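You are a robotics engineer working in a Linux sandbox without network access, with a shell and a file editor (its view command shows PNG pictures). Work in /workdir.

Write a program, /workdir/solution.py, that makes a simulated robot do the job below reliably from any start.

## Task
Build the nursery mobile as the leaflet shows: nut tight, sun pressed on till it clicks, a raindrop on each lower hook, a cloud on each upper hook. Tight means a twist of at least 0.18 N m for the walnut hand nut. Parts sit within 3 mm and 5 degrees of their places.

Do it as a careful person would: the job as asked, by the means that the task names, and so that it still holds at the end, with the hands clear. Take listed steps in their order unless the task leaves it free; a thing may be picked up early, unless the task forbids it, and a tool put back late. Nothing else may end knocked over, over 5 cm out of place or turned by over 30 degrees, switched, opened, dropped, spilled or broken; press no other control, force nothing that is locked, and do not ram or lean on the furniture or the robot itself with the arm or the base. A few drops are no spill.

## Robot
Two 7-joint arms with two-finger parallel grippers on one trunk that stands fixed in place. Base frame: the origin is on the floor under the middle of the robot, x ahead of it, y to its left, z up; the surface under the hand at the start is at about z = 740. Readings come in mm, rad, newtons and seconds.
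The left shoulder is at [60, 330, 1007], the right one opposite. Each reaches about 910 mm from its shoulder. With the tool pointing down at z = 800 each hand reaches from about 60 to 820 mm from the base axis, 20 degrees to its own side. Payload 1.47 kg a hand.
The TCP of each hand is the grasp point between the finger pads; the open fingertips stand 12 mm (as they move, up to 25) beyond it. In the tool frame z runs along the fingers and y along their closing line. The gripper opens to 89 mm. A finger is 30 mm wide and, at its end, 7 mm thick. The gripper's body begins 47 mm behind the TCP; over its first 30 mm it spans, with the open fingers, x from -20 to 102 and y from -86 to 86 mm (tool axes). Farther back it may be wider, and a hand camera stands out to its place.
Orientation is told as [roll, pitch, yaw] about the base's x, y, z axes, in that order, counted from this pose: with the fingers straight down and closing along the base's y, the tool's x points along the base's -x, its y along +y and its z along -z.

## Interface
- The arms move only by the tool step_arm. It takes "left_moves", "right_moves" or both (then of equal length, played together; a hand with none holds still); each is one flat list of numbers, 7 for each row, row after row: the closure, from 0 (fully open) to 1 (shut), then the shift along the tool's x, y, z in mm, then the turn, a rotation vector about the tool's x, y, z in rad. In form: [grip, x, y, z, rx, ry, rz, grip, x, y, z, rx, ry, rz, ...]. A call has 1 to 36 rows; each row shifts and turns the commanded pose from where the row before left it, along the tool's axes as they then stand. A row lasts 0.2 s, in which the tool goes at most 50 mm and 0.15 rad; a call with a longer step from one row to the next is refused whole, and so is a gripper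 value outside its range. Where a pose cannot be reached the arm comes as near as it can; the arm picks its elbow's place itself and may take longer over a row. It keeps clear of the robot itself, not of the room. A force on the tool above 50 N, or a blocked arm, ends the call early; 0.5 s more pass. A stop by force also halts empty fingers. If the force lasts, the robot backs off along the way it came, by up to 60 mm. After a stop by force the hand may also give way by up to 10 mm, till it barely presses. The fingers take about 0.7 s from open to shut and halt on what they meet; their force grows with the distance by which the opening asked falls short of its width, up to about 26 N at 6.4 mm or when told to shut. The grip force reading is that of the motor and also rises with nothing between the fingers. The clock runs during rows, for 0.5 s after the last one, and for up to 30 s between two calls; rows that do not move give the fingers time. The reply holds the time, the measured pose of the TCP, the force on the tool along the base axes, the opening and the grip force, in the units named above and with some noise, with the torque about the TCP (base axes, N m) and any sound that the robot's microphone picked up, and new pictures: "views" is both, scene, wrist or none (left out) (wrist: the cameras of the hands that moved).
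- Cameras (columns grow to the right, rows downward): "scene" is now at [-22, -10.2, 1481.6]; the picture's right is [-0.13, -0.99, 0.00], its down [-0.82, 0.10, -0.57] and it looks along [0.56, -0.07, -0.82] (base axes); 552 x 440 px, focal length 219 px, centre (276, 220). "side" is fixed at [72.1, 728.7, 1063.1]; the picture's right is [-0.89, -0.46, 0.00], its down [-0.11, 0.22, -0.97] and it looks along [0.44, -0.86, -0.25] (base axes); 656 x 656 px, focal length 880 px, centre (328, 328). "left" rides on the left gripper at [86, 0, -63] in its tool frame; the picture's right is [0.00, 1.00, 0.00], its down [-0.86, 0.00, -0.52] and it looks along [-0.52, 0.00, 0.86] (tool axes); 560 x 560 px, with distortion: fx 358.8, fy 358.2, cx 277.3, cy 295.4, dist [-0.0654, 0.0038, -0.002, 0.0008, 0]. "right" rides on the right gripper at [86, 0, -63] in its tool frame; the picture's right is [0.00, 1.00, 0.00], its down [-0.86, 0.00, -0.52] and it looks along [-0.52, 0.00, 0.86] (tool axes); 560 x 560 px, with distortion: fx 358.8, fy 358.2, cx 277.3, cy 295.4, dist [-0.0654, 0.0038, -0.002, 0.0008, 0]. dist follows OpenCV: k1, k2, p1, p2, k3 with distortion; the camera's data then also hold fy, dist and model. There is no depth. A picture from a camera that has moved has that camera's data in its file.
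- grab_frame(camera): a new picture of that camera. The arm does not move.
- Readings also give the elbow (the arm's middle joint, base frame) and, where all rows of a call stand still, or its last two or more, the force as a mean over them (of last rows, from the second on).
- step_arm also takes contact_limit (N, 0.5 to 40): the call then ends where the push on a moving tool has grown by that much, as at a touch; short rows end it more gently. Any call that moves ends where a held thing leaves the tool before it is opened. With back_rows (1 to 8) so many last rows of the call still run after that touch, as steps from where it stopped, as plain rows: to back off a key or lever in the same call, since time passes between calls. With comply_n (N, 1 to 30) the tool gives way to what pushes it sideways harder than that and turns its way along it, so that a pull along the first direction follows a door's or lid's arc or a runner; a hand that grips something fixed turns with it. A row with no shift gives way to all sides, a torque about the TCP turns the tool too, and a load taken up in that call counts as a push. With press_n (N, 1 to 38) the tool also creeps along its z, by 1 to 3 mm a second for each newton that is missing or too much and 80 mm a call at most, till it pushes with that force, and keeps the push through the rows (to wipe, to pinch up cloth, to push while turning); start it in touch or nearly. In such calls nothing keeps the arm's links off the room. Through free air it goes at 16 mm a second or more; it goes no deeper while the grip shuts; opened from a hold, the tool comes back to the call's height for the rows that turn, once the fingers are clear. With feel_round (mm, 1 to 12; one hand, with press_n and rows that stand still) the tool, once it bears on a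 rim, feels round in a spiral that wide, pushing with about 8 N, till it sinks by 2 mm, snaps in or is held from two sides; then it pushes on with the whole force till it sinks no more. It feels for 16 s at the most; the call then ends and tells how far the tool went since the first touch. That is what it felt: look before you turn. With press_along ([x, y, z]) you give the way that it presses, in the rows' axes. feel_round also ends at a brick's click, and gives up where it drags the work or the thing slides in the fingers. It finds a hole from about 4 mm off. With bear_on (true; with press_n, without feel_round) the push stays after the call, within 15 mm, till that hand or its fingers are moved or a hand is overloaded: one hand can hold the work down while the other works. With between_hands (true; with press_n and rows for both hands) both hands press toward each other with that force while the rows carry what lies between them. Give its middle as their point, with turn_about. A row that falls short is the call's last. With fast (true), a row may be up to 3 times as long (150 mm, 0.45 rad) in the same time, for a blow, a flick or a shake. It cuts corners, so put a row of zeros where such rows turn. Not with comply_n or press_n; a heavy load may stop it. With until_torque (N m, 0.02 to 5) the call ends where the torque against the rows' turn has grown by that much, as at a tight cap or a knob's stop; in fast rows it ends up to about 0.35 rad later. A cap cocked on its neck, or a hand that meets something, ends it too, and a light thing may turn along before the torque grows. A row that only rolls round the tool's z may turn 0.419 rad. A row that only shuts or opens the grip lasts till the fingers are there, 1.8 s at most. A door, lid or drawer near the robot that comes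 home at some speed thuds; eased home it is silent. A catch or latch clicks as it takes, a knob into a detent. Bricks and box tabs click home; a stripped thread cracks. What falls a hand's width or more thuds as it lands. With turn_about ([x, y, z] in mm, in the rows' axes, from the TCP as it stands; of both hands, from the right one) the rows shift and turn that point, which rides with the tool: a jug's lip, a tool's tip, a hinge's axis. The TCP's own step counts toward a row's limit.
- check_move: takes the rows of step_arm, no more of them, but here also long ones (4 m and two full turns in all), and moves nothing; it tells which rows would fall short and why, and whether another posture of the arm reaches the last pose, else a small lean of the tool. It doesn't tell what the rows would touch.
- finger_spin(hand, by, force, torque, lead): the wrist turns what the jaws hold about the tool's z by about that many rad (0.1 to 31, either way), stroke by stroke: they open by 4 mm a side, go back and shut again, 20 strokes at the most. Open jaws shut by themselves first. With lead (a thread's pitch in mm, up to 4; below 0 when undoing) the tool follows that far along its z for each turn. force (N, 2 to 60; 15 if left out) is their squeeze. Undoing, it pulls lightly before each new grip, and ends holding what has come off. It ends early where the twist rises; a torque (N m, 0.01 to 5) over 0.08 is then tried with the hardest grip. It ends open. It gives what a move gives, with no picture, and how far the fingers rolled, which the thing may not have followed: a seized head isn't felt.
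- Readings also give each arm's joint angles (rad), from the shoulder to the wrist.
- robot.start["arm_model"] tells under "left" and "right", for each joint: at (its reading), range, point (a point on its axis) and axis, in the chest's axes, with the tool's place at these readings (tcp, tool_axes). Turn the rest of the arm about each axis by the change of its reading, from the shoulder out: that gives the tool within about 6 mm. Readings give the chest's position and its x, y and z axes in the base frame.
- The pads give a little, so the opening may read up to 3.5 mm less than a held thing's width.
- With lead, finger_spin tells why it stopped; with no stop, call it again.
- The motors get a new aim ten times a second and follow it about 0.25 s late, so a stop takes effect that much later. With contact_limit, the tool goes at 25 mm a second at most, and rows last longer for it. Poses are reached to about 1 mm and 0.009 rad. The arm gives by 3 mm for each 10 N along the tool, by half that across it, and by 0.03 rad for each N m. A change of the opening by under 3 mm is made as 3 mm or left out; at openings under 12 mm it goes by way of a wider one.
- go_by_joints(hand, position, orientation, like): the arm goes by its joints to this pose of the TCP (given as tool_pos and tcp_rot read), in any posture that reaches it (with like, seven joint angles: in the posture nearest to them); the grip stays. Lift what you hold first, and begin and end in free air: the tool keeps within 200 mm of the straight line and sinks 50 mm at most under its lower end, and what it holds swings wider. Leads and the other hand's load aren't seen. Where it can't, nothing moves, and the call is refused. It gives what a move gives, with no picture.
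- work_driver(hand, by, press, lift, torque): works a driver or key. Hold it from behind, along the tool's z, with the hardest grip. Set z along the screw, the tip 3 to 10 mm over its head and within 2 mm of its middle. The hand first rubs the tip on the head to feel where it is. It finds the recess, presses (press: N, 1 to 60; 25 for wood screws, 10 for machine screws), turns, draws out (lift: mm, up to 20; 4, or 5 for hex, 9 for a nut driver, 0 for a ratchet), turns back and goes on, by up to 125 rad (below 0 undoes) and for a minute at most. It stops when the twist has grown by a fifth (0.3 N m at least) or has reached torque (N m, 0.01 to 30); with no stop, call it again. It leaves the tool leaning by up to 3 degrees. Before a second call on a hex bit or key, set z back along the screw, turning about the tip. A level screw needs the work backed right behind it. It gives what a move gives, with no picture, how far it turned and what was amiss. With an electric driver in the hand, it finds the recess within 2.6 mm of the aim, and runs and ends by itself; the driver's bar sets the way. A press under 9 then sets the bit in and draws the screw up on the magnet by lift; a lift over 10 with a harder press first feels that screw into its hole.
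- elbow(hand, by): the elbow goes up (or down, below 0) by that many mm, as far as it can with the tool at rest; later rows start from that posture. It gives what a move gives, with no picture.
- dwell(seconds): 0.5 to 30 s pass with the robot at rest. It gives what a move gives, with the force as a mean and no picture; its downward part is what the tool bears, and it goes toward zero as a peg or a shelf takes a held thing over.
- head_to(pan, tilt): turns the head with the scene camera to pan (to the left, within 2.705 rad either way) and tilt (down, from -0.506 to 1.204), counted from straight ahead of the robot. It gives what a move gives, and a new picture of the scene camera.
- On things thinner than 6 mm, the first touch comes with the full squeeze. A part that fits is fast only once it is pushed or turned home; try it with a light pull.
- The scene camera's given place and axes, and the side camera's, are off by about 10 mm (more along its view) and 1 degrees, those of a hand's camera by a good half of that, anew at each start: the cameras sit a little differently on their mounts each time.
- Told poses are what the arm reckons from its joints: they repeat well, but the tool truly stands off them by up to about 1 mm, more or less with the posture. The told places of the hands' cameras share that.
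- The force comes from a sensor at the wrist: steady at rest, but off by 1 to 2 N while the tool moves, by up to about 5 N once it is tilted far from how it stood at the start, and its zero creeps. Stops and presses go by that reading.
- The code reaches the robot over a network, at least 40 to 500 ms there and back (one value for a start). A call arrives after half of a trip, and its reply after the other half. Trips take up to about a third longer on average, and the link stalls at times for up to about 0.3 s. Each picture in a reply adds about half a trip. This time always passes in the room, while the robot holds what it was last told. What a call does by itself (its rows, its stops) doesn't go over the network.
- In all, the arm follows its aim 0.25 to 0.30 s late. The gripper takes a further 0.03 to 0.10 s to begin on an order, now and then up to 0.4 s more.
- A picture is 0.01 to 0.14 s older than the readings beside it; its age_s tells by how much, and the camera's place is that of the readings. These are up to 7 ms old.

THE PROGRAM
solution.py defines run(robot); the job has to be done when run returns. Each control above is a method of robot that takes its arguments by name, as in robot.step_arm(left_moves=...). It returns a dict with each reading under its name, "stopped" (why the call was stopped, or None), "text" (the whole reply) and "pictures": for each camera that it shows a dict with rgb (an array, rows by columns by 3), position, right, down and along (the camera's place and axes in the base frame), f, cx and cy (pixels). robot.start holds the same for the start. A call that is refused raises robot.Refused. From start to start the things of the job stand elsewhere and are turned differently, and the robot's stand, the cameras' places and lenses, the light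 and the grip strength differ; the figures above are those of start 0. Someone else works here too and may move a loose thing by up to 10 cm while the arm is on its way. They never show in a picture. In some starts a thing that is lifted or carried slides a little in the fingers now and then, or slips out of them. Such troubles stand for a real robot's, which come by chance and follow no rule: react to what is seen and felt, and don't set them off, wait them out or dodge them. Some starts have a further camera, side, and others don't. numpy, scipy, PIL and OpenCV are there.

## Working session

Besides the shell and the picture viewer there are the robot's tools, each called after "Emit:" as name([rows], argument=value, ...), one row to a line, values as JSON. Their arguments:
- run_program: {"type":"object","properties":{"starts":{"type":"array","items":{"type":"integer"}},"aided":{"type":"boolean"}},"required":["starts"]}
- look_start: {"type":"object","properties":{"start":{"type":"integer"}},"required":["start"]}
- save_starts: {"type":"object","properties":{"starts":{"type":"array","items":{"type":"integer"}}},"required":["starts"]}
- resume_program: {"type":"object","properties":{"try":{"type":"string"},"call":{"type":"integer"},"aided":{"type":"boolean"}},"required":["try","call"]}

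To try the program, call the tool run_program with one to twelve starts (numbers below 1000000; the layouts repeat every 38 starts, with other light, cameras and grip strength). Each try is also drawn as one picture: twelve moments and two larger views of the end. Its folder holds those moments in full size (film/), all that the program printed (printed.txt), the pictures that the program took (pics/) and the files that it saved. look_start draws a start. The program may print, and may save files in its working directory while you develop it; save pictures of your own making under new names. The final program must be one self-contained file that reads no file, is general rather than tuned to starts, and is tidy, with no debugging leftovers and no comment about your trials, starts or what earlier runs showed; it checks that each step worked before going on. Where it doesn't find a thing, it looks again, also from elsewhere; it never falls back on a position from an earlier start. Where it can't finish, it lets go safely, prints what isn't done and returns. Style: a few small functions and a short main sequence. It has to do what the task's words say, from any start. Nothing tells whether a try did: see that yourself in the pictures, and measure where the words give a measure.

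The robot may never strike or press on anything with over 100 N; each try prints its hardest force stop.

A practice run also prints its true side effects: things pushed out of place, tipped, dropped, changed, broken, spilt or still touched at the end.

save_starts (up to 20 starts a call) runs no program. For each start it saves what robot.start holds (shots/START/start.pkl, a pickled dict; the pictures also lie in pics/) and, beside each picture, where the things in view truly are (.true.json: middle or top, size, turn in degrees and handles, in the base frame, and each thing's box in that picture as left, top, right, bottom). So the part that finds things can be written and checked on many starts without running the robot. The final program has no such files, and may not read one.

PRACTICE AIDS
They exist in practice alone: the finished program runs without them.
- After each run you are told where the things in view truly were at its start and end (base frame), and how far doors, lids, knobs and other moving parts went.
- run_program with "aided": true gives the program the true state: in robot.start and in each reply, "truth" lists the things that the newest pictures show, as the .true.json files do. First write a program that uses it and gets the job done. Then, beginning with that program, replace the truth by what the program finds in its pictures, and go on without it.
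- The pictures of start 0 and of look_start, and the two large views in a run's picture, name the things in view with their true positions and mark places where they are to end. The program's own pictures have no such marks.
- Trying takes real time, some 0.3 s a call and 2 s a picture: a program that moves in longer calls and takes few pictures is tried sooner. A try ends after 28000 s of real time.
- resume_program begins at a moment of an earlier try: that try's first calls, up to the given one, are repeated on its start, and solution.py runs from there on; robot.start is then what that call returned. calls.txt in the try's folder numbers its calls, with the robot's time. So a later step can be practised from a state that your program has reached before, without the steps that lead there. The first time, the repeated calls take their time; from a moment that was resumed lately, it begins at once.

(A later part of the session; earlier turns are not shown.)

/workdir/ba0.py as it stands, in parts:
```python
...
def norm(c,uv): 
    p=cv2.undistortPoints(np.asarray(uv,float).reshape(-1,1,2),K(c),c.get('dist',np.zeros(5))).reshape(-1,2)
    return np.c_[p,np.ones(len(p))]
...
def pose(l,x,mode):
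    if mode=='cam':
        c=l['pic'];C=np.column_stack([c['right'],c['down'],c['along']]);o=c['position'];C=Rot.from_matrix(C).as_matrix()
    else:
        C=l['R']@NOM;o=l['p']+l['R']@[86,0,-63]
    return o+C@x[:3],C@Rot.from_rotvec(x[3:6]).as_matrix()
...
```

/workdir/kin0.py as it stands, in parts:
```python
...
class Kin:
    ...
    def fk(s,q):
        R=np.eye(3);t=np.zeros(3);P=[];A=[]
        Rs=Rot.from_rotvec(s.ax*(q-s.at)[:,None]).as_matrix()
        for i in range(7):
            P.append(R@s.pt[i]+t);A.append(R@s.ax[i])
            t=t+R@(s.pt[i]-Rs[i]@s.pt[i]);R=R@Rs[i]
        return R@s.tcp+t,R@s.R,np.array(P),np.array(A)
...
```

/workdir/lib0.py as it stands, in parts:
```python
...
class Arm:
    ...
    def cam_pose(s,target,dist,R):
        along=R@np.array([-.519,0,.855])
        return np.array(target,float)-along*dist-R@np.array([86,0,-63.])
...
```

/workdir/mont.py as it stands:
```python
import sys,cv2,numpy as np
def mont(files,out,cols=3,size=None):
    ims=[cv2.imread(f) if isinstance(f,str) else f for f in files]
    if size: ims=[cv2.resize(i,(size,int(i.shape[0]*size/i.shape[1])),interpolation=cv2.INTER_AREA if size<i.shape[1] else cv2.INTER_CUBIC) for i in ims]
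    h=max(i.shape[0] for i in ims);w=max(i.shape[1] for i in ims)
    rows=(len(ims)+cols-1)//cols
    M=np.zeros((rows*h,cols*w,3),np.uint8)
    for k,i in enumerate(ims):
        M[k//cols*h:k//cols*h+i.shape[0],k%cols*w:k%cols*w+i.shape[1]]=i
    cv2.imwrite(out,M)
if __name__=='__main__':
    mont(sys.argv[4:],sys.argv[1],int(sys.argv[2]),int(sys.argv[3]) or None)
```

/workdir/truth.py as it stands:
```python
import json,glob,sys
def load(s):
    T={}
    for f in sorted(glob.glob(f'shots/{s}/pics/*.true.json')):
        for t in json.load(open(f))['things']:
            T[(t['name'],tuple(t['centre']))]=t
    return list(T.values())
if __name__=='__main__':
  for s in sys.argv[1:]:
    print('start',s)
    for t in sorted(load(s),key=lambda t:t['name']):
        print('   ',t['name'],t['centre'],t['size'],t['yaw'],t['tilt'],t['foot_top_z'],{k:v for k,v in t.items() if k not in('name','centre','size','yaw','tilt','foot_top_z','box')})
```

View /workdir/v/a.png

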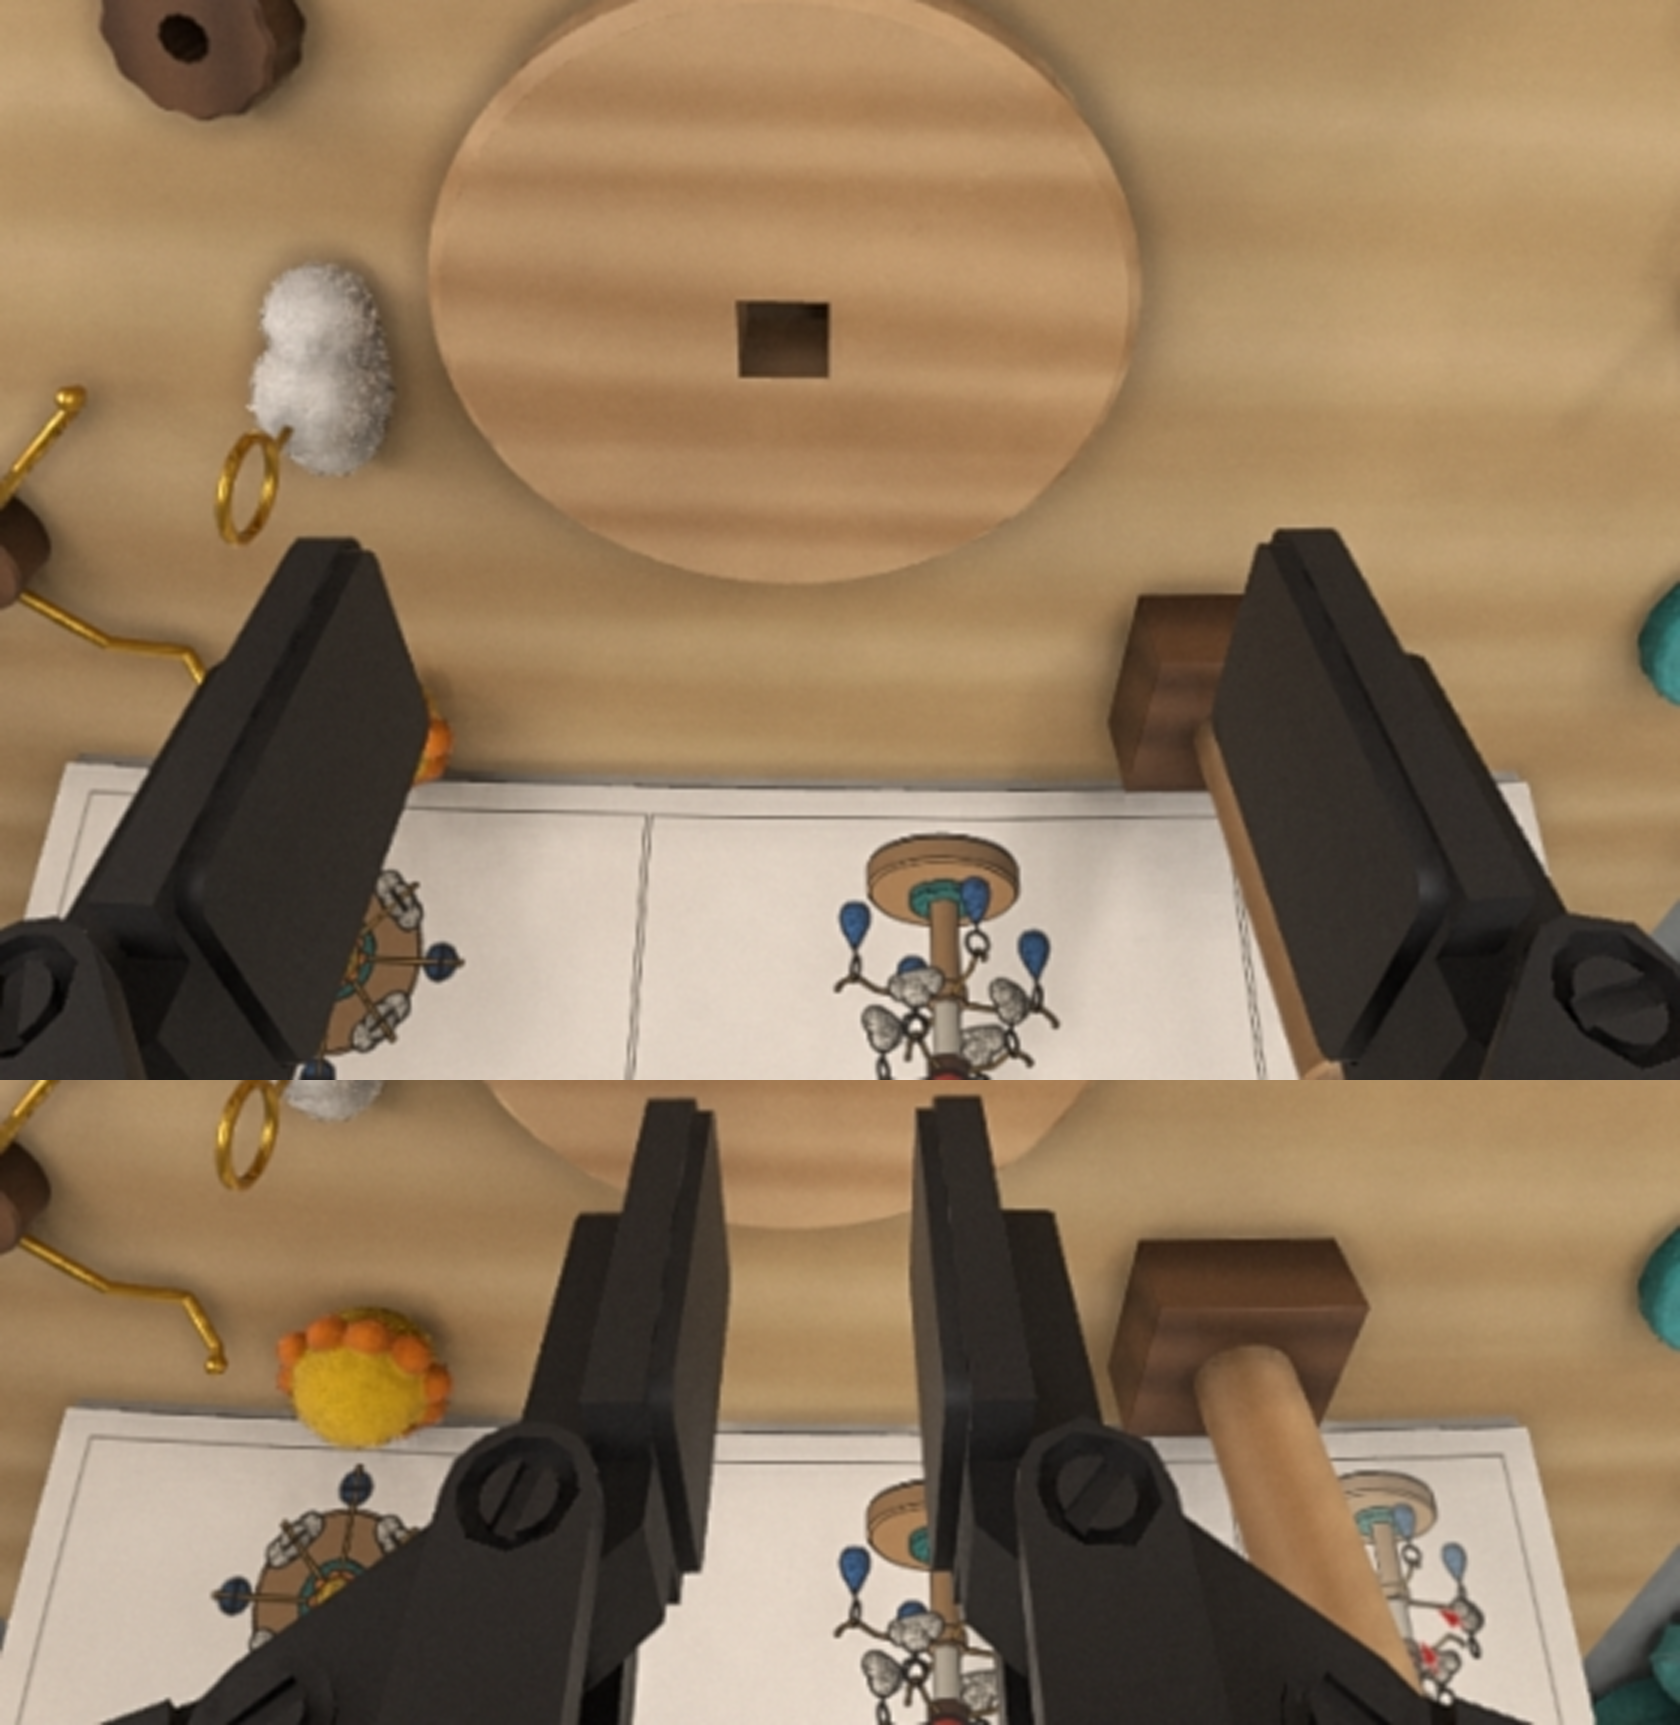

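```bash
cd /workdir; mkdir -p src; cat > vis0.py <<'E'
import numpy as np, cv2, pickle
from scipy.spatial.transform import Rotation as Rot
from scipy.optimize import least_squares
from scipy.ndimage import gaussian_filter1d
np.set_printoptions(precision=2,suppress=True,linewidth=170)
NOM=Rot.from_euler('xyz',[-31.13,0,90],degrees=True).as_matrix()
class View:
    def __init__(s,l,mode='tool'):
        c=l['pic']; s.l=l; s.c=c; s.rgb=c['rgb']; s.gray=s.rgb.astype(np.float32).mean(2)
        s.p,s.R=l['p'],l['R']
        if mode=='cam':
            C=Rot.from_matrix(np.column_stack([c['right'],c['down'],c['along']])).as_matrix()
            s.R=C@NOM.T; s.p=c['position']-s.R@[86,0,-63]
        s.mount(np.zeros(6))
    def mount(s,m):
        s.o=s.p+s.R@(np.array([86,0,-63])+m[:3]); s.C=s.R@Rot.from_rotvec(np.asarray(m[3:6])/100).as_matrix()@NOM
        return s
    def px(s,X):
        c=s.c; Y=(X-s.o)@s.C; x,y=Y[...,0]/Y[...,2],Y[...,1]/Y[...,2]
        k1,k2,p1,p2,k3=c['dist']; r=x*x+y*y; g=1+r*(k1+r*(k2+r*k3))
        return np.stack([c['cx']+c['f']*(x*g+2*p1*x*y+p2*(r+2*x*x)),c['cy']+c['fy']*(y*g+p1*(r+2*y*y)+2*p2*x*y)],-1)
    def ray(s,uv):
        c=s.c;K=np.array([[c['f'],0,c['cx']],[0,c['fy'],c['cy']],[0,0,1]])
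        p=cv2.undistortPointsIter(np.asarray(uv,float).reshape(-1,1,2),K,c['dist'],None,None,(3,30,1e-9)).reshape(-1,2)
        return np.c_[p,np.ones(len(p))]@s.C.T
    def at(s,uv,z):
        d=s.ray(uv); return s.o+d*((z-s.o[2])/d[:,2:])
def sample(img,uv):
    u=uv.reshape(uv.shape[0],-1,2).astype(np.float32)
    return cv2.remap(img,u,None,cv2.INTER_LINEAR,borderMode=cv2.BORDER_REPLICATE).reshape(uv.shape[:-1])
def edges(img,S,reach,ridge=0):
    mid=S.mean(1); t=S[:,1]-S[:,0]; n=np.c_[-t[:,1],t[:,0]]/np.linalg.norm(t,axis=1)[:,None]
    d=np.arange(-reach-3,reach+3.01,.25)
    prof=sum(sample(img,(mid+k*t)[:,None]+d[:,None]*n[:,None]) for k in(-.4,0,.4))/3
    g=gaussian_filter1d(prof,3.,axis=1,order=1)*4 if not ridge else -gaussian_filter1d(prof,ridge*4,axis=1,order=2)*16*ridge**2
    i=np.argmax((g*np.exp(-.5*(d/reach)**2))[:,12:-12],1)+12; k=np.arange(len(i))
    for _ in range(3): i=np.clip(i+np.argmax(np.c_[g[k,i-1],g[k,i],g[k,i+1]],1)-1,1,len(d)-2)
    a,b,c=g[k,i-1],g[k,i],g[k,i+1]
    off=d[i]+.25*np.clip(.5*(a-c)/np.minimum(a-2*b+c,-1e-6),-1,1)
    ok=(mid>2).all(1)&(mid<557).all(1)
    return mid+off[:,None]*n,n,np.where(ok,b,0)
def fit(x,model,reaches=(8,4,2,1.5),need=6,prior=None,show=None):
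    x=np.array(x,float)
    for reach in reaches:
        E=[edges(img,S,reach) for img,S in model(x)]
        P,N,W=[np.concatenate(a) for a in zip(*E)]; w=W>need
        def res(x):
            r=((np.concatenate([S.mean(1) for _,S in model(x)])-P)*N).sum(1)[w]
            return r if prior is None else np.r_[r,prior(x)]
        r=least_squares(res,x,loss='cauchy',f_scale=reach/4); x=r.x
    return x,r
def seg(a,b,n,m=.1):
    t=np.linspace(m,1-m,n+1)[:,None]; P=np.array(a)*(1-t)+np.array(b)*t
    return np.stack([P[:-1],P[1:]],1)
def square(w,n=4):
    c=np.array([[1,1,0],[-1,1,0],[-1,-1,0],[1,-1,0],[1,1,0]])*w/2
    return np.concatenate([seg(c[i],c[i+1],n) for i in range(4)])
def circle(r,n=36):
    a=np.linspace(0,2*np.pi,n+1); P=np.c_[np.cos(a),np.sin(a),0*a]*r/np.cos(np.pi/n)
    return np.stack([P[:-1],P[1:]],1)
def Rz(a): return Rot.from_rotvec([0,0,a]).as_matrix()
def draw(v,Ss,f=4,box=None,pad=20):
    if box is None:
        A=np.concatenate([S.reshape(-1,2) for S in Ss]); box=[max(0,int(A[:,0].min()-pad)),max(0,int(A[:,1].min()-pad)),min(560,int(A[:,0].max()+pad)),min(560,int(A[:,1].max()+pad))]
    im=cv2.resize(np.ascontiguousarray(v.rgb[box[1]:box[3],box[0]:box[2],::-1]),None,fx=f,fy=f,interpolation=cv2.INTER_CUBIC)
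    for S in Ss:
        for a,b in ((S-box[:2]+.5)*f-.5): cv2.line(im,tuple(int(t*16) for t in a),tuple(int(t*16) for t in b),(0,255,0),1,cv2.LINE_AA,4)
    return im
E
cat > cal0.py <<'E'
from vis0 import *
from mont import mont
out={}
for st in (0,1,2):
  log=pickle.load(open(f'runs/006_start{st}/log.pkl','rb'))
  post=[t for t in log[0]['truth'] if 'post' in t['name']] or [t for l in log for t in l['truth'] if 'post' in t['name']]
  post=post[0]['centre']
  for side in ('right','left'):
   for mode in ('cam','tool'):
    V=[View(l,mode) for l in log if l['side']==side and l['tag']=='base']
    b=np.array([post[0]-123,post[1]-99,767.])
    # coarse: darkest blob near the guess
    U=[]
    for v in V:
        u=v.px(b); g=cv2.GaussianBlur(v.gray,(0,0),3); x0,y0=(u-25).astype(int); w=g[y0:y0+50,x0:x0+50]
        m=w<(w.min()+np.median(w))/2; n,lab=cv2.connectedComponents(m.astype(np.uint8)); m=lab==lab.flat[w.argmin()]
        U.append(np.array(np.nonzero(m)).mean(1)[::-1]+[x0,y0])
    r=least_squares(lambda x:np.r_[np.concatenate([v.mount(x).px(x[6:9])-u for v,u in zip(V,U)]),x[:6]*.05],np.r_[np.zeros(6),b])
    x=np.r_[r.x,-.02,14.5]
    model=lambda x:[(v.gray,v.mount(x).px(square(x[10])@Rz(x[9]).T+x[6:9])) for v in V]
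    x,r=fit(x,model,(3,2,1.5),prior=lambda x:x[:6]*.02)
    e=r.fun[:-6]
    print(st,side,mode,x[:6],x[6:9],np.degrees(x[9]).round(2),x[10].round(2),len(e),'rms',e.std().round(3),np.sqrt(np.diag(np.linalg.inv(r.jac.T@r.jac)))[:9]*e.std())
    out[st,side,mode]=x
mont([draw(v,[S],6) for v,(_,S) in zip(V,model(x))],'v/a.png',5)
pickle.dump(out,open('cal0.pkl','wb'))
E
python3 cal0.py
```

```text
0 right cam [ 2.22  3.81 -2.43 -1.47  0.54  4.29] [460.94  -8.35 772.89] -3.34 16.13 160 rms 0.232 [0.74 0.22 0.96 0.2  0.08 0.38 0.05 0.06 0.11]
0 right tool [ 4.74  3.79 -4.39 -0.89  0.2   3.26] [460.04  -7.45 771.45] -2.83 16.31 160 rms 0.238 [0.84 0.26 1.05 0.2  0.09 0.38 0.06 0.06 0.13]
0 left cam [ 2.49  6.87  2.82 -1.04  0.63  0.63] [460.33  -9.27 770.92] -1.88 16.11 160 rms 0.244 [0.81 0.25 1.03 0.24 0.07 0.44 0.05 0.07 0.13]
0 left tool [ 5.76  8.28  0.23 -0.37  0.21  0.38] [460.03  -8.17 771.08] -1.69 16.34 160 rms 0.204 [0.67 0.23 0.83 0.18 0.06 0.35 0.05 0.05 0.1 ]
1 right cam [ 5.62  2.06  0.64 -0.65  0.4   1.34] [409.97  41.87 772.92] -2.31 16.15 160 rms 0.251 [0.95 0.28 1.14 0.23 0.09 0.43 0.07 0.06 0.13]
1 right tool [6.23 2.75 0.59 0.13 0.28 0.47] [410.5   42.32 771.63] -1.65 16.18 160 rms 0.258 [1.07 0.32 1.35 0.27 0.09 0.5  0.08 0.07 0.13]
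1 left cam [-0.08  0.41 -0.12  0.91  1.35  0.27] [410.28  41.9  771.02] -1.36 16.4 160 rms 0.233 [0.79 0.21 1.09 0.22 0.07 0.4  0.06 0.07 0.11]
1 left tool [-1.13 -0.07  1.65  1.05  1.35 -0.3 ] [410.38  41.87 771.58] -1.02 16.25 160 rms 0.215 [0.66 0.18 0.89 0.19 0.06 0.35 0.05 0.06 0.11]
2 right cam [-8.63  2.49 -2.34  0.43  1.37 -0.44] [459.47  -7.7  771.79] -1.28 15.67 160 rms 0.206 [0.62 0.22 0.94 0.18 0.07 0.33 0.05 0.05 0.1 ]
2 right tool [-7.11  2.35 -1.49  0.1   1.46  0.02] [460.24  -7.78 770.73] -1.52 15.67 160 rms 0.237 [0.68 0.3  1.04 0.23 0.08 0.43 0.06 0.07 0.11]
2 left cam [ 0.35  4.42  4.22  0.31 -0.1  -1.74] [459.3   -7.49 770.71] -1.2 16.15 160 rms 0.254 [0.87 0.29 1.13 0.22 0.09 0.4  0.06 0.07 0.14]
2 left tool [-0.3   2.4   4.02 -0.61  0.1  -1.54] [459.83  -8.1  771.38] -1.6 16.05 160 rms 0.32 [0.95 0.27 1.3  0.29 0.1  0.54 0.09 0.08 0.16]
```

```bash
cd /workdir; cat > cal1.py <<'E'
from vis0 import *
from mont import mont
import sys
mode=sys.argv[1]
c0=pickle.load(open('cal0.pkl','rb'))
def finger(gap,G):
    a,zt,t1,b,zb,t2,px,pz,py,fx,g0=G
    z=-30+np.sqrt(55**2-(gap/2-g0)**2)
    S=[seg([a,2.5,zt],[a,6.5,zt],2),seg([a,t1,zt-1],[a,t1,zt-(14 if gap>30 else 9)],5),
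       seg([15,py,pz],[-13,py,pz],5),seg([fx,py,pz-2],[fx,py,pz-40],8)]
    S[2]=S[2][:,::-1]; S[3]=S[3][:,::-1]
    if gap<50: S+=[seg([b,t2,zb-1],[b,t2,zb-20],5)]
    if gap<30: S+=[seg([b,t2-3,zb],[b,t2-.7,zb],1)]
    if gap<10: S=S[:2]+S[4:]
    S=np.concatenate(S)+[0,gap/2,z]
    return np.concatenate([S,S[:,::-1]*[1,-1,1]])[:,::-1]
G0=np.array([16,0,7,11,-10,13,15,-1,0,-15,9.])
cams=[];x0=list(G0)+[16.2,11.,11.,0]
for st in (0,1,2):
  log=pickle.load(open(f'runs/006_start{st}/log.pkl','rb'))
  for side in ('right','left'):
    V=[View(l,mode) for l in log if l['side']==side and l['tag']=='base']
    F=[View(dict(l,p=np.zeros(3),R=np.eye(3))) for l in log if l['side']==side and l['tag']=='finger']+[View(dict(V[0].l,p=np.zeros(3),R=np.eye(3)))]
    x=c0[st,side,'tool']
    m,r=fit(x[:6],lambda m:[(v.gray,v.mount(m).px(finger(v.l['gap'],G0))) for v in F],(20,12,8,4,2),prior=lambda m:m*[.1,.1,.1,2,2,2])
    print(st,side,m,r.fun.std(),len(r.fun))
    if st==0 and side=='right': mont([draw(v,[v.mount(m).px(finger(v.l['gap'],G0))],3,[0,350,560,560]) for v in (F[-1],F[1],F[2])],'v/a.png',1)
    cams.append((V,F,m,x))
pickle.dump(cams,open('cams.pkl','wb'))
E
python3 cal1.py tool
```

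```text
0 right [ 2.87  2.11 -3.63 -0.69  2.37  0.86] 1.276202116126104 258
0 left [ 5.77  8.17  0.1  -0.11  1.82 -0.04] 1.3512464657068861 255
1 right [ 4.64  1.19 -0.96 -0.5   2.84 -0.06] 1.2848463602772846 258
1 left [-1.29  0.26  0.79  0.64  3.29  0.08] 1.4127984783010241 252
2 right [-7.9   2.18 -5.99 -0.04  5.38 -0.4 ] 1.509299477932286 252
2 left [-2.87  4.3   5.52 -0.05  3.   -1.  ] 1.530651651990058 252
```

View /workdir/v/a.png

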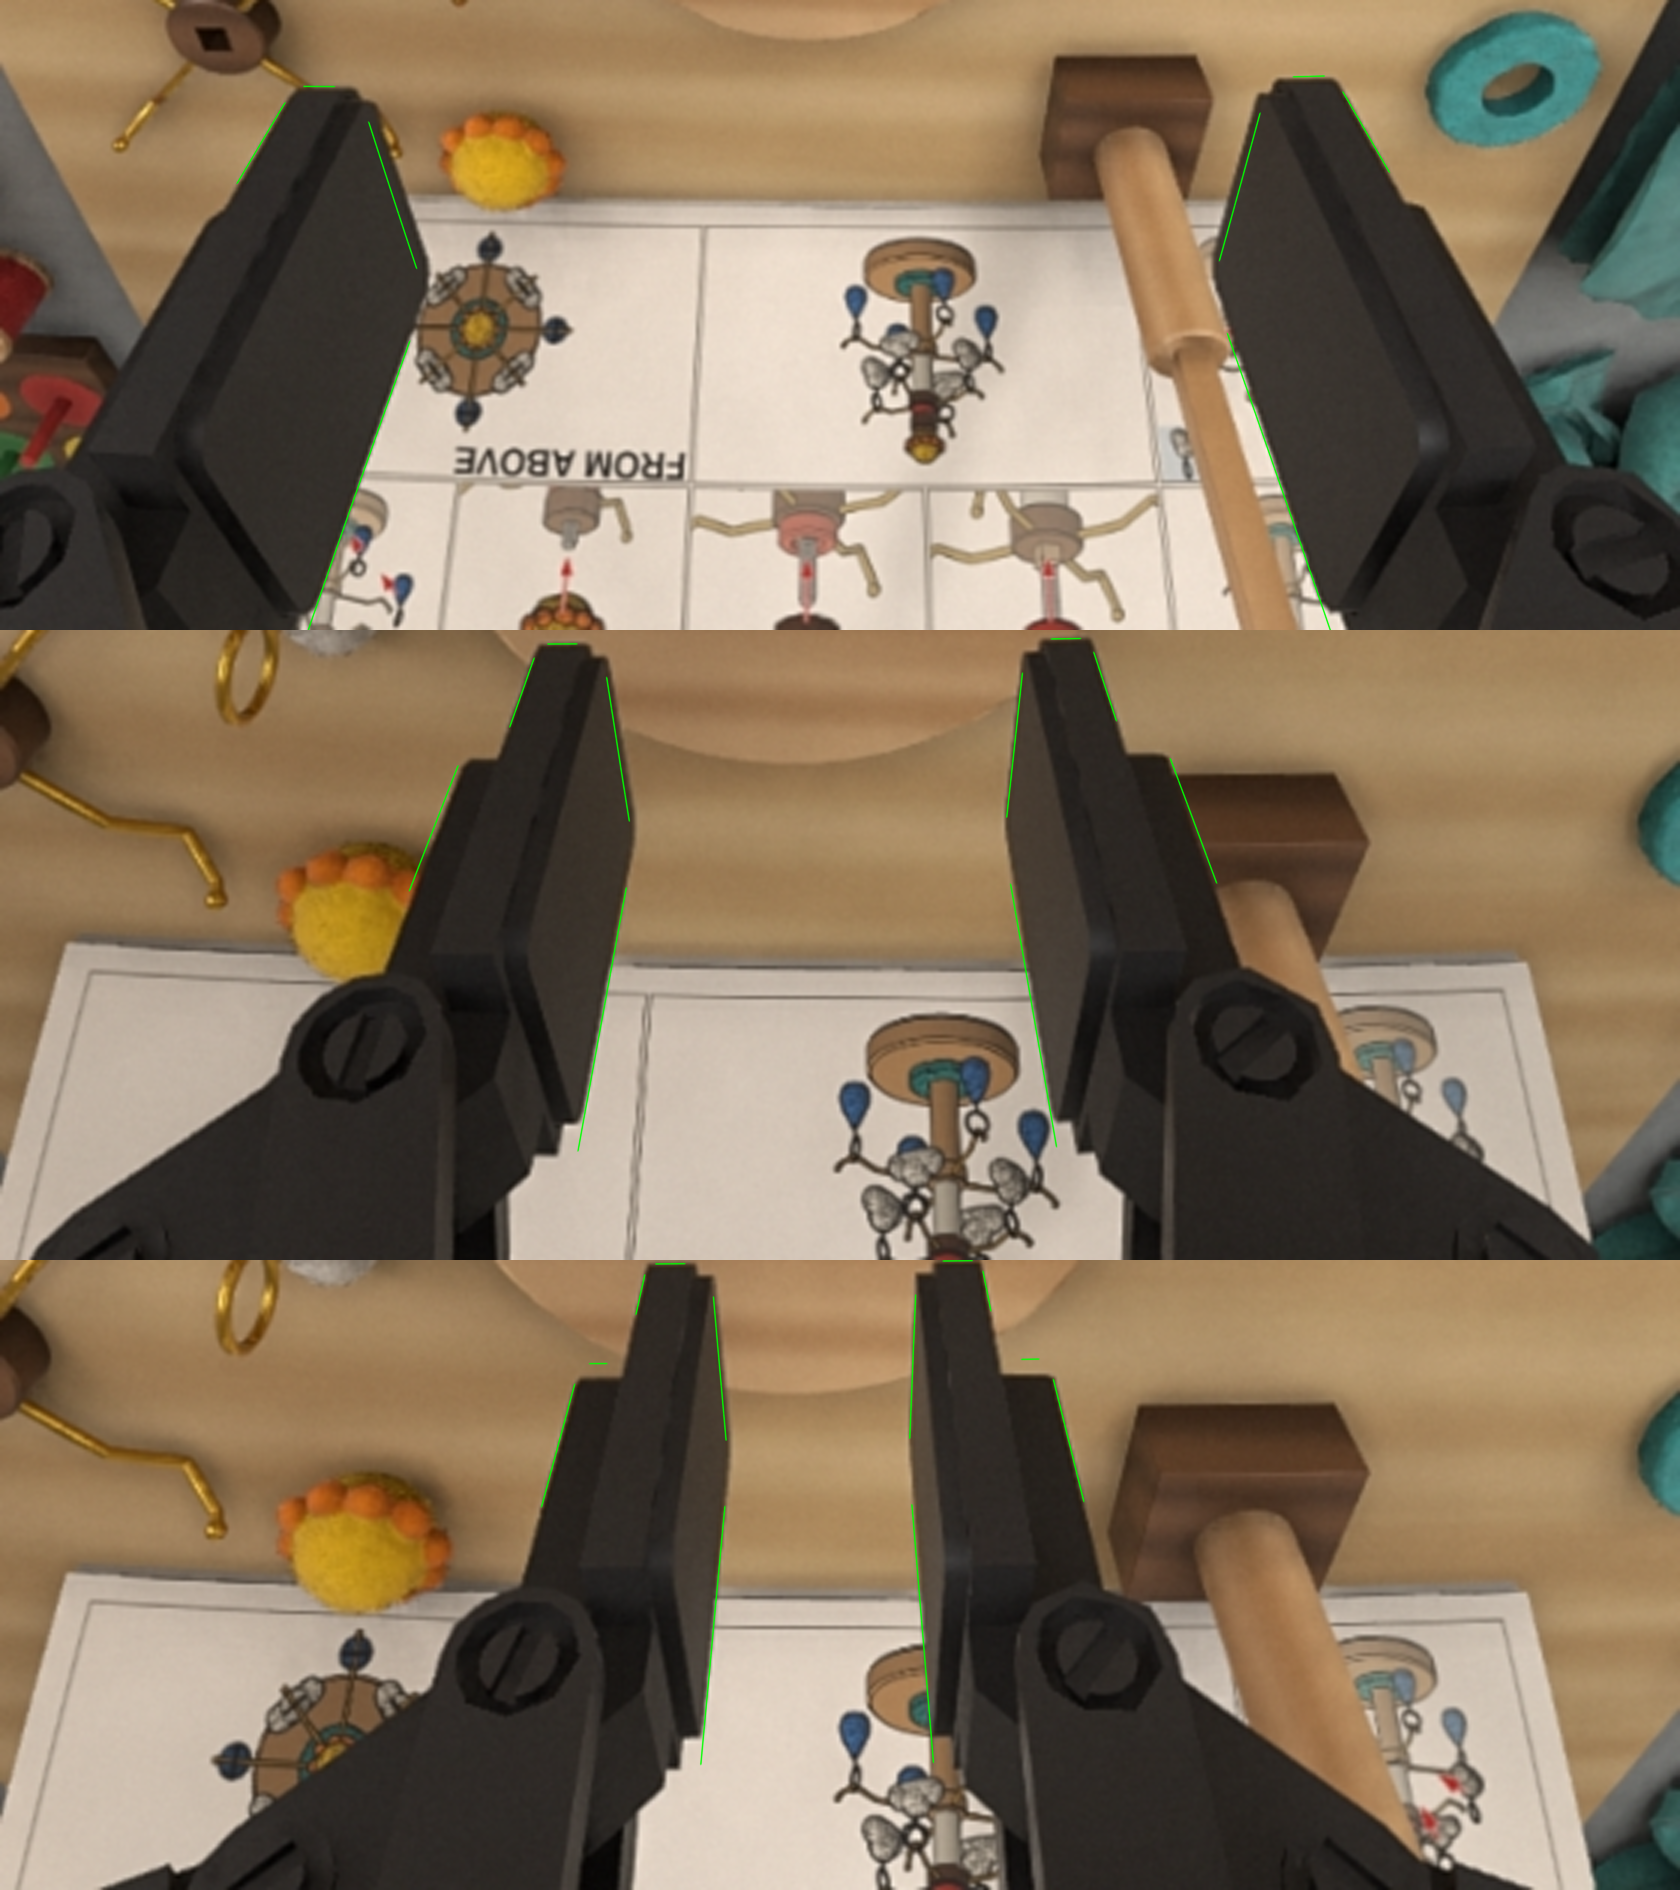

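```bash
cd /workdir; cat > cal2.py <<'E'
from vis0 import *
from mont import mont
from truth import load
import sys
def finger(gap,G):
    a,zt,t1,b,zb,t2,pz,py,fx,g0,L,cx,cy,cz,cr,pe=G
    z=25-L+np.sqrt(L**2-(gap/2-g0)**2)
    S=[seg([a,2.5,zt],[a,6.5,zt],3),seg([a,t1,zt-1],[a,t1,zt-(14 if gap>30 else 9)],5),
       seg([13,py,pz],[-12,py,pz],6)[:,::-1],seg([fx,py,pz-3],[fx,py,pz-36],8)[:,::-1]]
    if gap<50: S+=[seg([b,t2,zb-2],[b,t2,zb-20],5)]
    if gap<30: S+=[seg([b,t2-3,zb],[b,t2-.7,zb],2),seg([fx,2,pe],[fx,.3,pe],1)]
    if gap<10: S=S[:2]+S[4:6]
    if gap<50:
        t=np.linspace(.9,1.6,4); P=np.c_[cx+0*t,cy+cr*np.sin(t),cz+cr*np.cos(t)]
        #S+=[np.stack([P[:-1],P[1:]],1)]
    S=np.concatenate(S)+[0,gap/2,z]
    return np.concatenate([S,S[:,::-1]*[1,-1,1]])[:,::-1]
G0=np.array([16,0,7,11,-11,13,-1,0,-15,9.,55,16,11,-47,6,-41])
if __name__=='__main__':
  mode=sys.argv[1]
  cams=pickle.load(open('cams.pkl','rb'))
  x0=list(G0)+[16.2,12.5]
  n0=len(x0); 
  for V,F,m,x in cams: x0+=list(m*[1,1,1,1,.2,1])
  n1=len(x0); vis=[]
  for k,(V,F,m,x) in enumerate(cams):
    V[:]=[View(v.l,mode) for v in V]
    T={t['name']:t['centre'] for t in load(k//2)}
    # polish landmarks one by one with the landmark-calibrated mount
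    Ls=[np.r_[x[6:9],-.025]]
    for nm in('large hook cross','small hook cross'): Ls.append(np.r_[T[nm][:2],759.5,-.025])
    x0+=list(np.concatenate(Ls))
    ok=[]
    for j,Lm in enumerate(Ls):
        for i,v in enumerate(V):
            S=v.mount(x).px(square(16.2 if j==0 else 12.5)@Rz(Lm[3]).T+Lm[:3])
            if S.min()>8 and S.max()<552 and (edges(v.gray,S,3)[2]>3).mean()>.9: ok.append((j,i))
    vis.append(ok)
  print([len(o) for o in vis])
  def one(x,k,fing=True):
    V,F,_,_=cams[k]; m=x[n0+6*k:n0+6*k+6]; Ls=x[n1+12*k:n1+12*k+12].reshape(3,4)
    out=[(V[i].gray,V[i].mount(m).px(square(x[n0-2+(j>0)])@Rz(Ls[j,3]).T+Ls[j,:3])) for j,i in vis[k]]
    return out+([(v.gray,v.mount(m).px(finger(v.l['gap'],x[:len(G0)]))) for v in F if v.l['gap']>10] if fing else [])
  x0=np.array(x0)
  for k in range(6): x0[n0+6*k:n0+6*k+6]=cams[k][3][:6]
  x,r=fit(x0,lambda x:sum([one(x,k,False) for k in range(6)],[]),(3,2,1.5),need=2.5,prior=lambda x:(x-x0)*.01)
  print('scene only',r.fun.std()); print(x[n0:n1].reshape(6,6)); print(x[n0-2:n0]);xs=x.copy()
  for k in range(6): x[n0+6*k:n0+6*k+6]=cams[k][2]
  x,r=fit(x,lambda x:sum([one(x,k)[len(vis[k]):] for k in range(6)],[]),(4,2),need=2.5,prior=lambda x:np.r_[(x-xs)*.01,(x-xs)[n0:n1]*np.tile([1,1,1,4,4,4],6)])
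  x,r=fit(x,lambda x:sum([one(x,k) for k in range(6)],[]),(3,2,1.5),need=2.5,prior=lambda x:(x-x0)*.01)
  print('joint',r.fun.std(),np.median(np.abs(r.fun))); print(x[n0:n1].reshape(6,6)); print(x[:n0]); print(x[n1:].reshape(6,12))
  G=x[:len(G0)]
  for k,(V,F,_,_) in enumerate(cams):
    m,r=fit(x[n0+6*k:n0+6*k+6],lambda m:[(v.gray,v.mount(m).px(finger(v.l['gap'],G))) for v in F if v.l['gap']>10],(2,1.5))
    print('fingers only, diff',m-x[n0+6*k:n0+6*k+6],r.fun.std().round(3),np.sqrt(np.diag(np.linalg.inv(r.jac.T@r.jac)))*r.fun.std())
  pickle.dump((G,x[n0:n1].reshape(6,6)),open(f'cal2_{mode}.pkl','wb'))
  mont([draw(v,[v.mount(m).px(finger(v.l['gap'],G))],3,[0,350,560,560]) for v in (F[-1],F[1],F[2])],'v/a.png',1)
E
time python3 cal2.py tool; python3 cal2.py cam
```

```text
[16, 27, 27, 26, 26, 25]
scene only 0.2686800171059064
[[ 2.92  3.44 -2.26 -0.07  0.34  1.68]
 [ 5.4   8.81  1.53 -0.07  0.11  0.2 ]
 [ 5.5   1.9   0.3  -0.12  0.55  0.39]
 [-1.79  0.41  2.57  1.08  1.41 -0.05]
 [-4.59  2.56 -5.81  0.42  1.43 -0.44]
 [-0.19  4.55  4.19 -0.11  0.04 -1.07]]
[16.13 10.21]
joint 0.27375111942392427 0.13277702705480154
[[ 3.91  3.09 -3.33 -0.02  0.26  1.39]
 [ 6.58  8.11 -0.03 -0.18  0.06 -0.03]
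 [ 5.7   1.79 -0.55 -0.09  0.62  0.28]
 [-0.35  0.74  0.75  0.98  1.32  0.34]
 [-5.37  2.47 -4.25  0.36  1.42 -0.34]
 [-1.43  4.03  6.34 -0.21  0.05 -1.16]]
[ 15.61  -1.81   6.93   7.86 -11.    13.8   -0.68   0.02 -14.83   8.96  55.46  16.    11.   -47.     6.   -43.02  16.16  10.21]
[[ 460.15   -7.3   771.61   -0.03  384.88  184.05  761.63   -0.03  530.66 -208.77  761.02   -0.01]
 [ 460.05   -8.17  771.02   -0.03  384.98  183.25  761.11   -0.03  529.87 -209.6   761.05   -0.03]
 [ 410.59   42.19  771.7    -0.02  335.62  234.02  762.22   -0.04  480.21 -159.46  760.78   -0.03]
 [ 410.36   41.86  771.39   -0.02  334.97  232.86  761.43   -0.02  480.68 -159.58  761.37   -0.03]
 [ 460.39   -7.88  770.65   -0.02  384.99  183.69  760.53   -0.02  530.52 -209.19  760.88   -0.03]
 [ 459.72   -7.97  771.27   -0.03  384.53  183.08  761.49   -0.03  529.75 -209.23  760.94   -0.01]]
fingers only, diff [ 0.23  0.14  0.3   0.09 -0.33  0.07] 0.275 [0.16 0.12 0.2  0.07 0.22 0.07]
fingers only, diff [ 0.3  -0.21  0.36 -0.1  -0.41 -0.13] 0.353 [0.2  0.16 0.27 0.09 0.29 0.1 ]
fingers only, diff [-0.04  0.12 -0.04  0.09  0.05  0.05] 0.143 [0.08 0.06 0.1  0.03 0.11 0.04]
fingers only, diff [ 0.15 -0.1   0.18 -0.1  -0.21 -0.02] 0.253 [0.12 0.1  0.16 0.06 0.18 0.06]
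fingers only, diff [-0.37  0.16 -0.4   0.07  0.5   0.12] 0.194 [0.1  0.09 0.12 0.06 0.14 0.06]
fingers only, diff [-0.13 -0.17 -0.2  -0.11  0.23 -0.1 ] 0.223 [0.1  0.09 0.13 0.06 0.16 0.06]
[13, 26, 25, 27, 22, 26]
scene only 0.2460139062663796
[[ 1.8   3.61 -1.9  -0.29  0.57  2.18]
 [ 3.74  8.66  2.92 -0.14  0.28  0.23]
 [ 4.79  2.08  0.93 -0.07  0.61  0.42]
 [-1.71  1.08  1.86  1.03  1.47  0.49]
 [-5.25  2.72 -8.67  0.54  1.42 -0.52]
 [-0.02  4.05  3.6  -0.12  0.09 -1.24]]
[16.11 10.21]
joint 0.2791584877271522 0.1315006146279587
[[ 2.69  3.07 -2.83 -0.04  0.47  1.38]
 [ 5.39  8.1   0.49 -0.2   0.25 -0.02]
 [ 4.52  1.82  0.   -0.06  0.79  0.29]
 [-1.54  0.81  1.28  0.99  1.51  0.42]
 [-6.17  2.52 -3.25  0.36  1.02 -0.3 ]
 [-2.59  4.07  6.9  -0.15  0.22 -1.15]]
[ 14.52  -1.08   6.94   6.79 -10.29  13.8    0.04   0.03 -15.92   8.94  55.44  16.    11.   -47.     6.   -42.31  16.09  10.19]
[[ 461.18   -8.18  773.13   -0.02  386.5   182.98  762.11   -0.03  526.3  -205.81  765.71    0.  ]
 [ 460.46   -9.25  770.77   -0.03  386.06  181.69  760.49   -0.03  529.76 -210.22  760.85   -0.03]
 [ 410.15   41.96  773.19   -0.03  335.66  233.06  763.48   -0.03  479.32 -159.04  762.48   -0.03]
 [ 410.23   41.99  771.16   -0.02  335.39  232.74  760.72   -0.02  479.89 -158.73  761.37   -0.03]
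 [ 459.42   -7.85  770.58   -0.02  384.09  183.1   761.24   -0.03  529.96 -208.56  760.98   -0.04]
 [ 459.23   -7.47  771.21   -0.03  384.22  183.1   761.37   -0.02  529.1  -208.27  760.31   -0.02]]
fingers only, diff [ 0.31  0.16  0.39  0.11 -0.44  0.07] 0.274 [0.16 0.12 0.2  0.07 0.22 0.07]
fingers only, diff [ 0.4  -0.22  0.48 -0.1  -0.55 -0.15] 0.352 [0.2  0.16 0.26 0.09 0.28 0.1 ]
fingers only, diff [ 0.04  0.08  0.06  0.06 -0.06  0.04] 0.144 [0.08 0.06 0.1  0.04 0.11 0.04]
fingers only, diff [ 0.22 -0.19  0.27 -0.12 -0.32 -0.1 ] 0.25 [0.12 0.1  0.15 0.06 0.18 0.06]
fingers only, diff [-0.67  0.11 -0.74  0.06  0.94  0.07] 0.194 [0.1  0.1  0.11 0.06 0.14 0.06]
fingers only, diff [-0.06 -0.23 -0.09 -0.17  0.1  -0.12] 0.224 [0.1  0.1  0.13 0.06 0.16 0.06]
real	2m39.767s
user	2m47.762s
sys	0m0.222s
```

```bash
cd /workdir
cat > solution.py <<'E'
import os,sys,pickle
def run(robot):
    sys.path.insert(0,'/workdir')
    from lib0 import Arm,rot,np,Rot
    L,R=Arm(robot,'left'),Arm(robot,'right')
    log=[]
    def snap(A,tag,g=0):
        r=A.set(g,2,views='wrist'); p=r['pictures'][A.side]
        log.append(dict(side=A.side,cam=A.side,pic=p,p=A.p.copy(),R=A.R.copy(),gap=A.gap,q=A.q.copy(),tag=tag,g=g))
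    def look(A,tag,t,d,pitch,yaw):
        Rv=rot([0,pitch,yaw]); p=A.cam_pose(t,d,Rv)
        A.go([A.p[0],A.p[1],1020]); A.jgo([p[0],p[1],1020],Rv); A.go(p,Rv); snap(A,tag)
    R.jgo([400,-420,1080],rot([0,0,0]))
    look(L,'post',[578,99,890],170,-.7,0)
    look(L,'post',[578,99,830],200,-.6,0)
    look(L,'post',[578,99,890],170,-.7,-.6)
    look(L,'large',[385,220,760],170,-.45,0)
    look(L,'large',[385,200,760],150,.54,0)
    look(L,'teal',[566,240,757],160,.54,-.3)
    look(L,'sleeve',[310,30,770],150,.54,0)
    look(L,'sleeve',[320,20,770],170,-.45,0)
    L.go([L.p[0],L.p[1],1020]);L.jgo([400,420,1080],rot([0,0,0]))
    look(R,'cloud',[356,-166,780],150,-.5,0)
    look(R,'drop',[341,-345,780],150,-.5,0)
    look(R,'small',[530,-210,760],190,-.2,-.8)
    look(R,'small',[540,-180,760],190,.54,0)
    look(R,'nut',[400,-108,760],160,.54,0)
    pickle.dump(log,open('log.pkl','wb'))
E
```

```text
(no output)
```

Emit:
run_program(starts=[0])

```text
start 0: the program ran to its end; ended at 92 s after 55 calls; force stops 0; side effects: none; picture: runs/007_start0/film.png
truly, at the start (base frame, mm): mobile post middle [578.0, 99.0, 852.0], turned -91.0 degrees; teal felt ring middle [566.0, 240.0, 752.0], turned -91.0 degrees; large hook cross middle [385.0, 184.0, 756.0], turned -91.0 degrees; white spacer sleeve middle [340.0, 24.0, 769.0], turned 79.0 degrees; small hook cross middle [530.0, -210.0, 756.0], turned -91.0 degrees; red spacer ring middle [282.0, 45.0, 752.0], turned -136.0 degrees; blue felt raindrop middle [348.0, -89.0, 779.0], turned 128.0 degrees; white felt cloud middle [356.0, -166.0, 774.0], turned -91.0 degrees; blue felt raindrop middle [468.0, -357.0, 750.0], turned 177.0 degrees; white felt cloud middle [380.0, -257.0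, 774.0], turned -91.0 degrees; blue felt raindrop middle [445.0, -245.0, 779.0], turned -19.0 degrees; white felt cloud middle [329.0, -21.0, 774.0], turned -9.0 degrees; blue felt raindrop middle [341.0, -345.0, 772.0], turned 81.0 degrees; white felt cloud middle [478.0, -104.0, 774.0], turned 171.0 degrees; walnut hand nut middle [405.0, -108.0, 754.0], turned 173.0 degrees; yellow felt sun middle [587.0, -121.0, 762.0], turned -91.0 degrees
truly, at the end (base frame, mm): mobile post middle [578.0, 99.0, 852.0], turned -91.0 degrees; teal felt ring middle [566.0, 240.0, 752.0], turned -91.0 degrees; large hook cross middle [385.0, 184.0, 756.0], turned -91.0 degrees; white spacer sleeve middle [340.0, 24.0, 769.0], turned 79.0 degrees; small hook cross middle [530.0, -210.0, 756.0], turned -91.0 degrees; red spacer ring middle [282.0, 45.0, 752.0], turned -136.0 degrees; blue felt raindrop middle [348.0, -89.0, 779.0], turned 128.0 degrees; white felt cloud middle [356.0, -166.0, 774.0], turned -91.0 degrees; blue felt raindrop middle [468.0, -357.0, 750.0], turned 177.0 degrees; white felt cloud middle [380.0, -257.0, 774.0], turned -91.0 degrees; blue felt raindrop middle [445.0, -245.0, 779.0], turned -19.0 degrees; white felt cloud middle [329.0, -21.0, 774.0], turned -9.0 degrees; blue felt raindrop middle [341.0, -345.0, 772.0], turned 81.0 degrees; white felt cloud middle [478.0, -104.0, 774.0], turned 171.0 degrees; walnut hand nut middle [405.0, -108.0, 754.0], turned 173.0 degrees; yellow felt sun middle [587.0, -121.0, 762.0], turned -91.0 degrees
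 -0. -0.] 29.1 None
jgo [ 426.  200. 1020.] [ 0.4 -0.7 -0.2] [ 0.53  0.15 -0.3   1.71  0.16  1.82 -2.92] [ 0.03  0.01 -0.03 -0.01  0.    0.   -0.01] 35.8 None
REFUSED [np.float64(604.6739832271121), np.float64(228.03673507105967), 1020] it found no way there; nothing moved
jgo [ 351.   30. 1020.] [-0.3 -0.3  0.2] [ 0.89  0.15 -0.3   1.71  0.34  1.74 -2.58] [-0.03  0.    0.03 -0.   -0.    0.    0.01] 49.0 None
jgo [ 282.   20. 1020.] [ 0.  -0.6  0. ] [ 1.53 -0.51 -0.3   2.42 -0.64  1.14 -1.64] [-0.04  0.01  0.04 -0.    0.02 -0.01 -0.01] 55.3 None
jgo [ 400  420 1080] [ 0.3  0.2 -0.4] [ 0.13 -0.45 -0.3   2.13 -0.13  1.45  3.01] [-0.04  0.01  0.03 -0.    0.01 -0.   -0.01] 65.3 None
jgo [ 332. -166. 1020.] [-0.1 -0.1  0. ] [ 1.15 -0.94 -0.3   2.71 -0.71  1.13 -1.97] [-0.01  0.    0.01  0.    0.   -0.   -0.  ] 72.8 None
jgo [ 317. -345. 1020.] [-0.3 -0.1 -0.1] [ 0.44 -1.41 -0.34  2.89 -0.52  1.18 -2.76] [ 0.01 -0.   -0.01  0.   -0.01  0.01  0.01] 78.6 None
STOP stopped in row 4 (right hand): the arm was blocked (forearm on something outside); the commanded pose is now the measured one
STOP stopped in row 2 (right hand): the arm was blocked (forearm on something outside); the commanded pose is now the measured one
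jgo [ 508. -187. 1020.] [-194.1 -159.6 -115.2] [ 0.71 -0.09 -0.3   2.01 -0.23  1.16 -1.85] [-0.12 -1.67 -0.58  1.16 -0.93  0.19 -0.69] 83.2 stopped (right hand): the arm was blocked (forearm on something outside); the commanded pose is now the measured one
STOP stopped in row 2 (right hand): the arm was blocked (forearm on something outside); the commanded pose is now the measured one
STOP stopped in row 2 (right hand): the arm was blocked (forearm on something outside); the commanded pose is now the measured one
REFUSED [np.float64(580.3151178979043), np.float64(-180.0), 1020] it found no way there; nothing moved
STOP stopped in row 2 (right hand): the arm was blocked (forearm on something outside); the commanded pose is now the measured one
STOP stopped in row 2 (right hand): the arm was blocked (forearm on something outside); the commanded pose is now the measured one
jgo [ 440. -108. 1020.] [-129.2 -234.3 -120. ] [ 0.65  0.31 -0.3   1.51  0.27  1.85 -2.79] [-0.07 -2.06 -0.6   1.66 -1.43 -0.51  0.3 ] 90.0 stopped (right hand): the arm was blocked (forearm on something outside); the commanded pose is now the measured one
STOP stopped in row 2 (right hand): the arm was blocked (forearm on something outside); the commanded pose is now the measured one
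```

```bash
cd /workdir; python3 -c "
import cv2,pickle,glob,numpy as np
from mont import mont
from kin0 import *
log=pickle.load(open('runs/007_start0/log.pkl','rb'))
k=Kin(pickle.load(open('shots/0/start.pkl','rb'))['arm_model']['right'])
print(log[-1]['q'],k.fk(log[-1]['q'])[2].round())
f=sorted(glob.glob('runs/007_start0/film/*'))
mont([f[-1],'shots/0/pics/000_scene.png','shots/7/pics/000_scene.png'],'v/b.png',3)
im=[l['pic']['rgb'][...,::-1][::-1,::-1] for l in log]
mont([im[i] for i in (0,1,2,3,4,6,7,8,9)],'v/a.png',3,620)"
```

```text
[ 0.583 -1.747 -0.899  3.164 -1.145  1.335 -2.485] [[  60. -330. 1007.]
 [  60. -330. 1007.]
 [-181. -489.  956.]
 [-163. -526.  988.]
 [ 144. -389. 1091.]
 [ 144. -389. 1091.]
 [ 243. -344. 1033.]]
```

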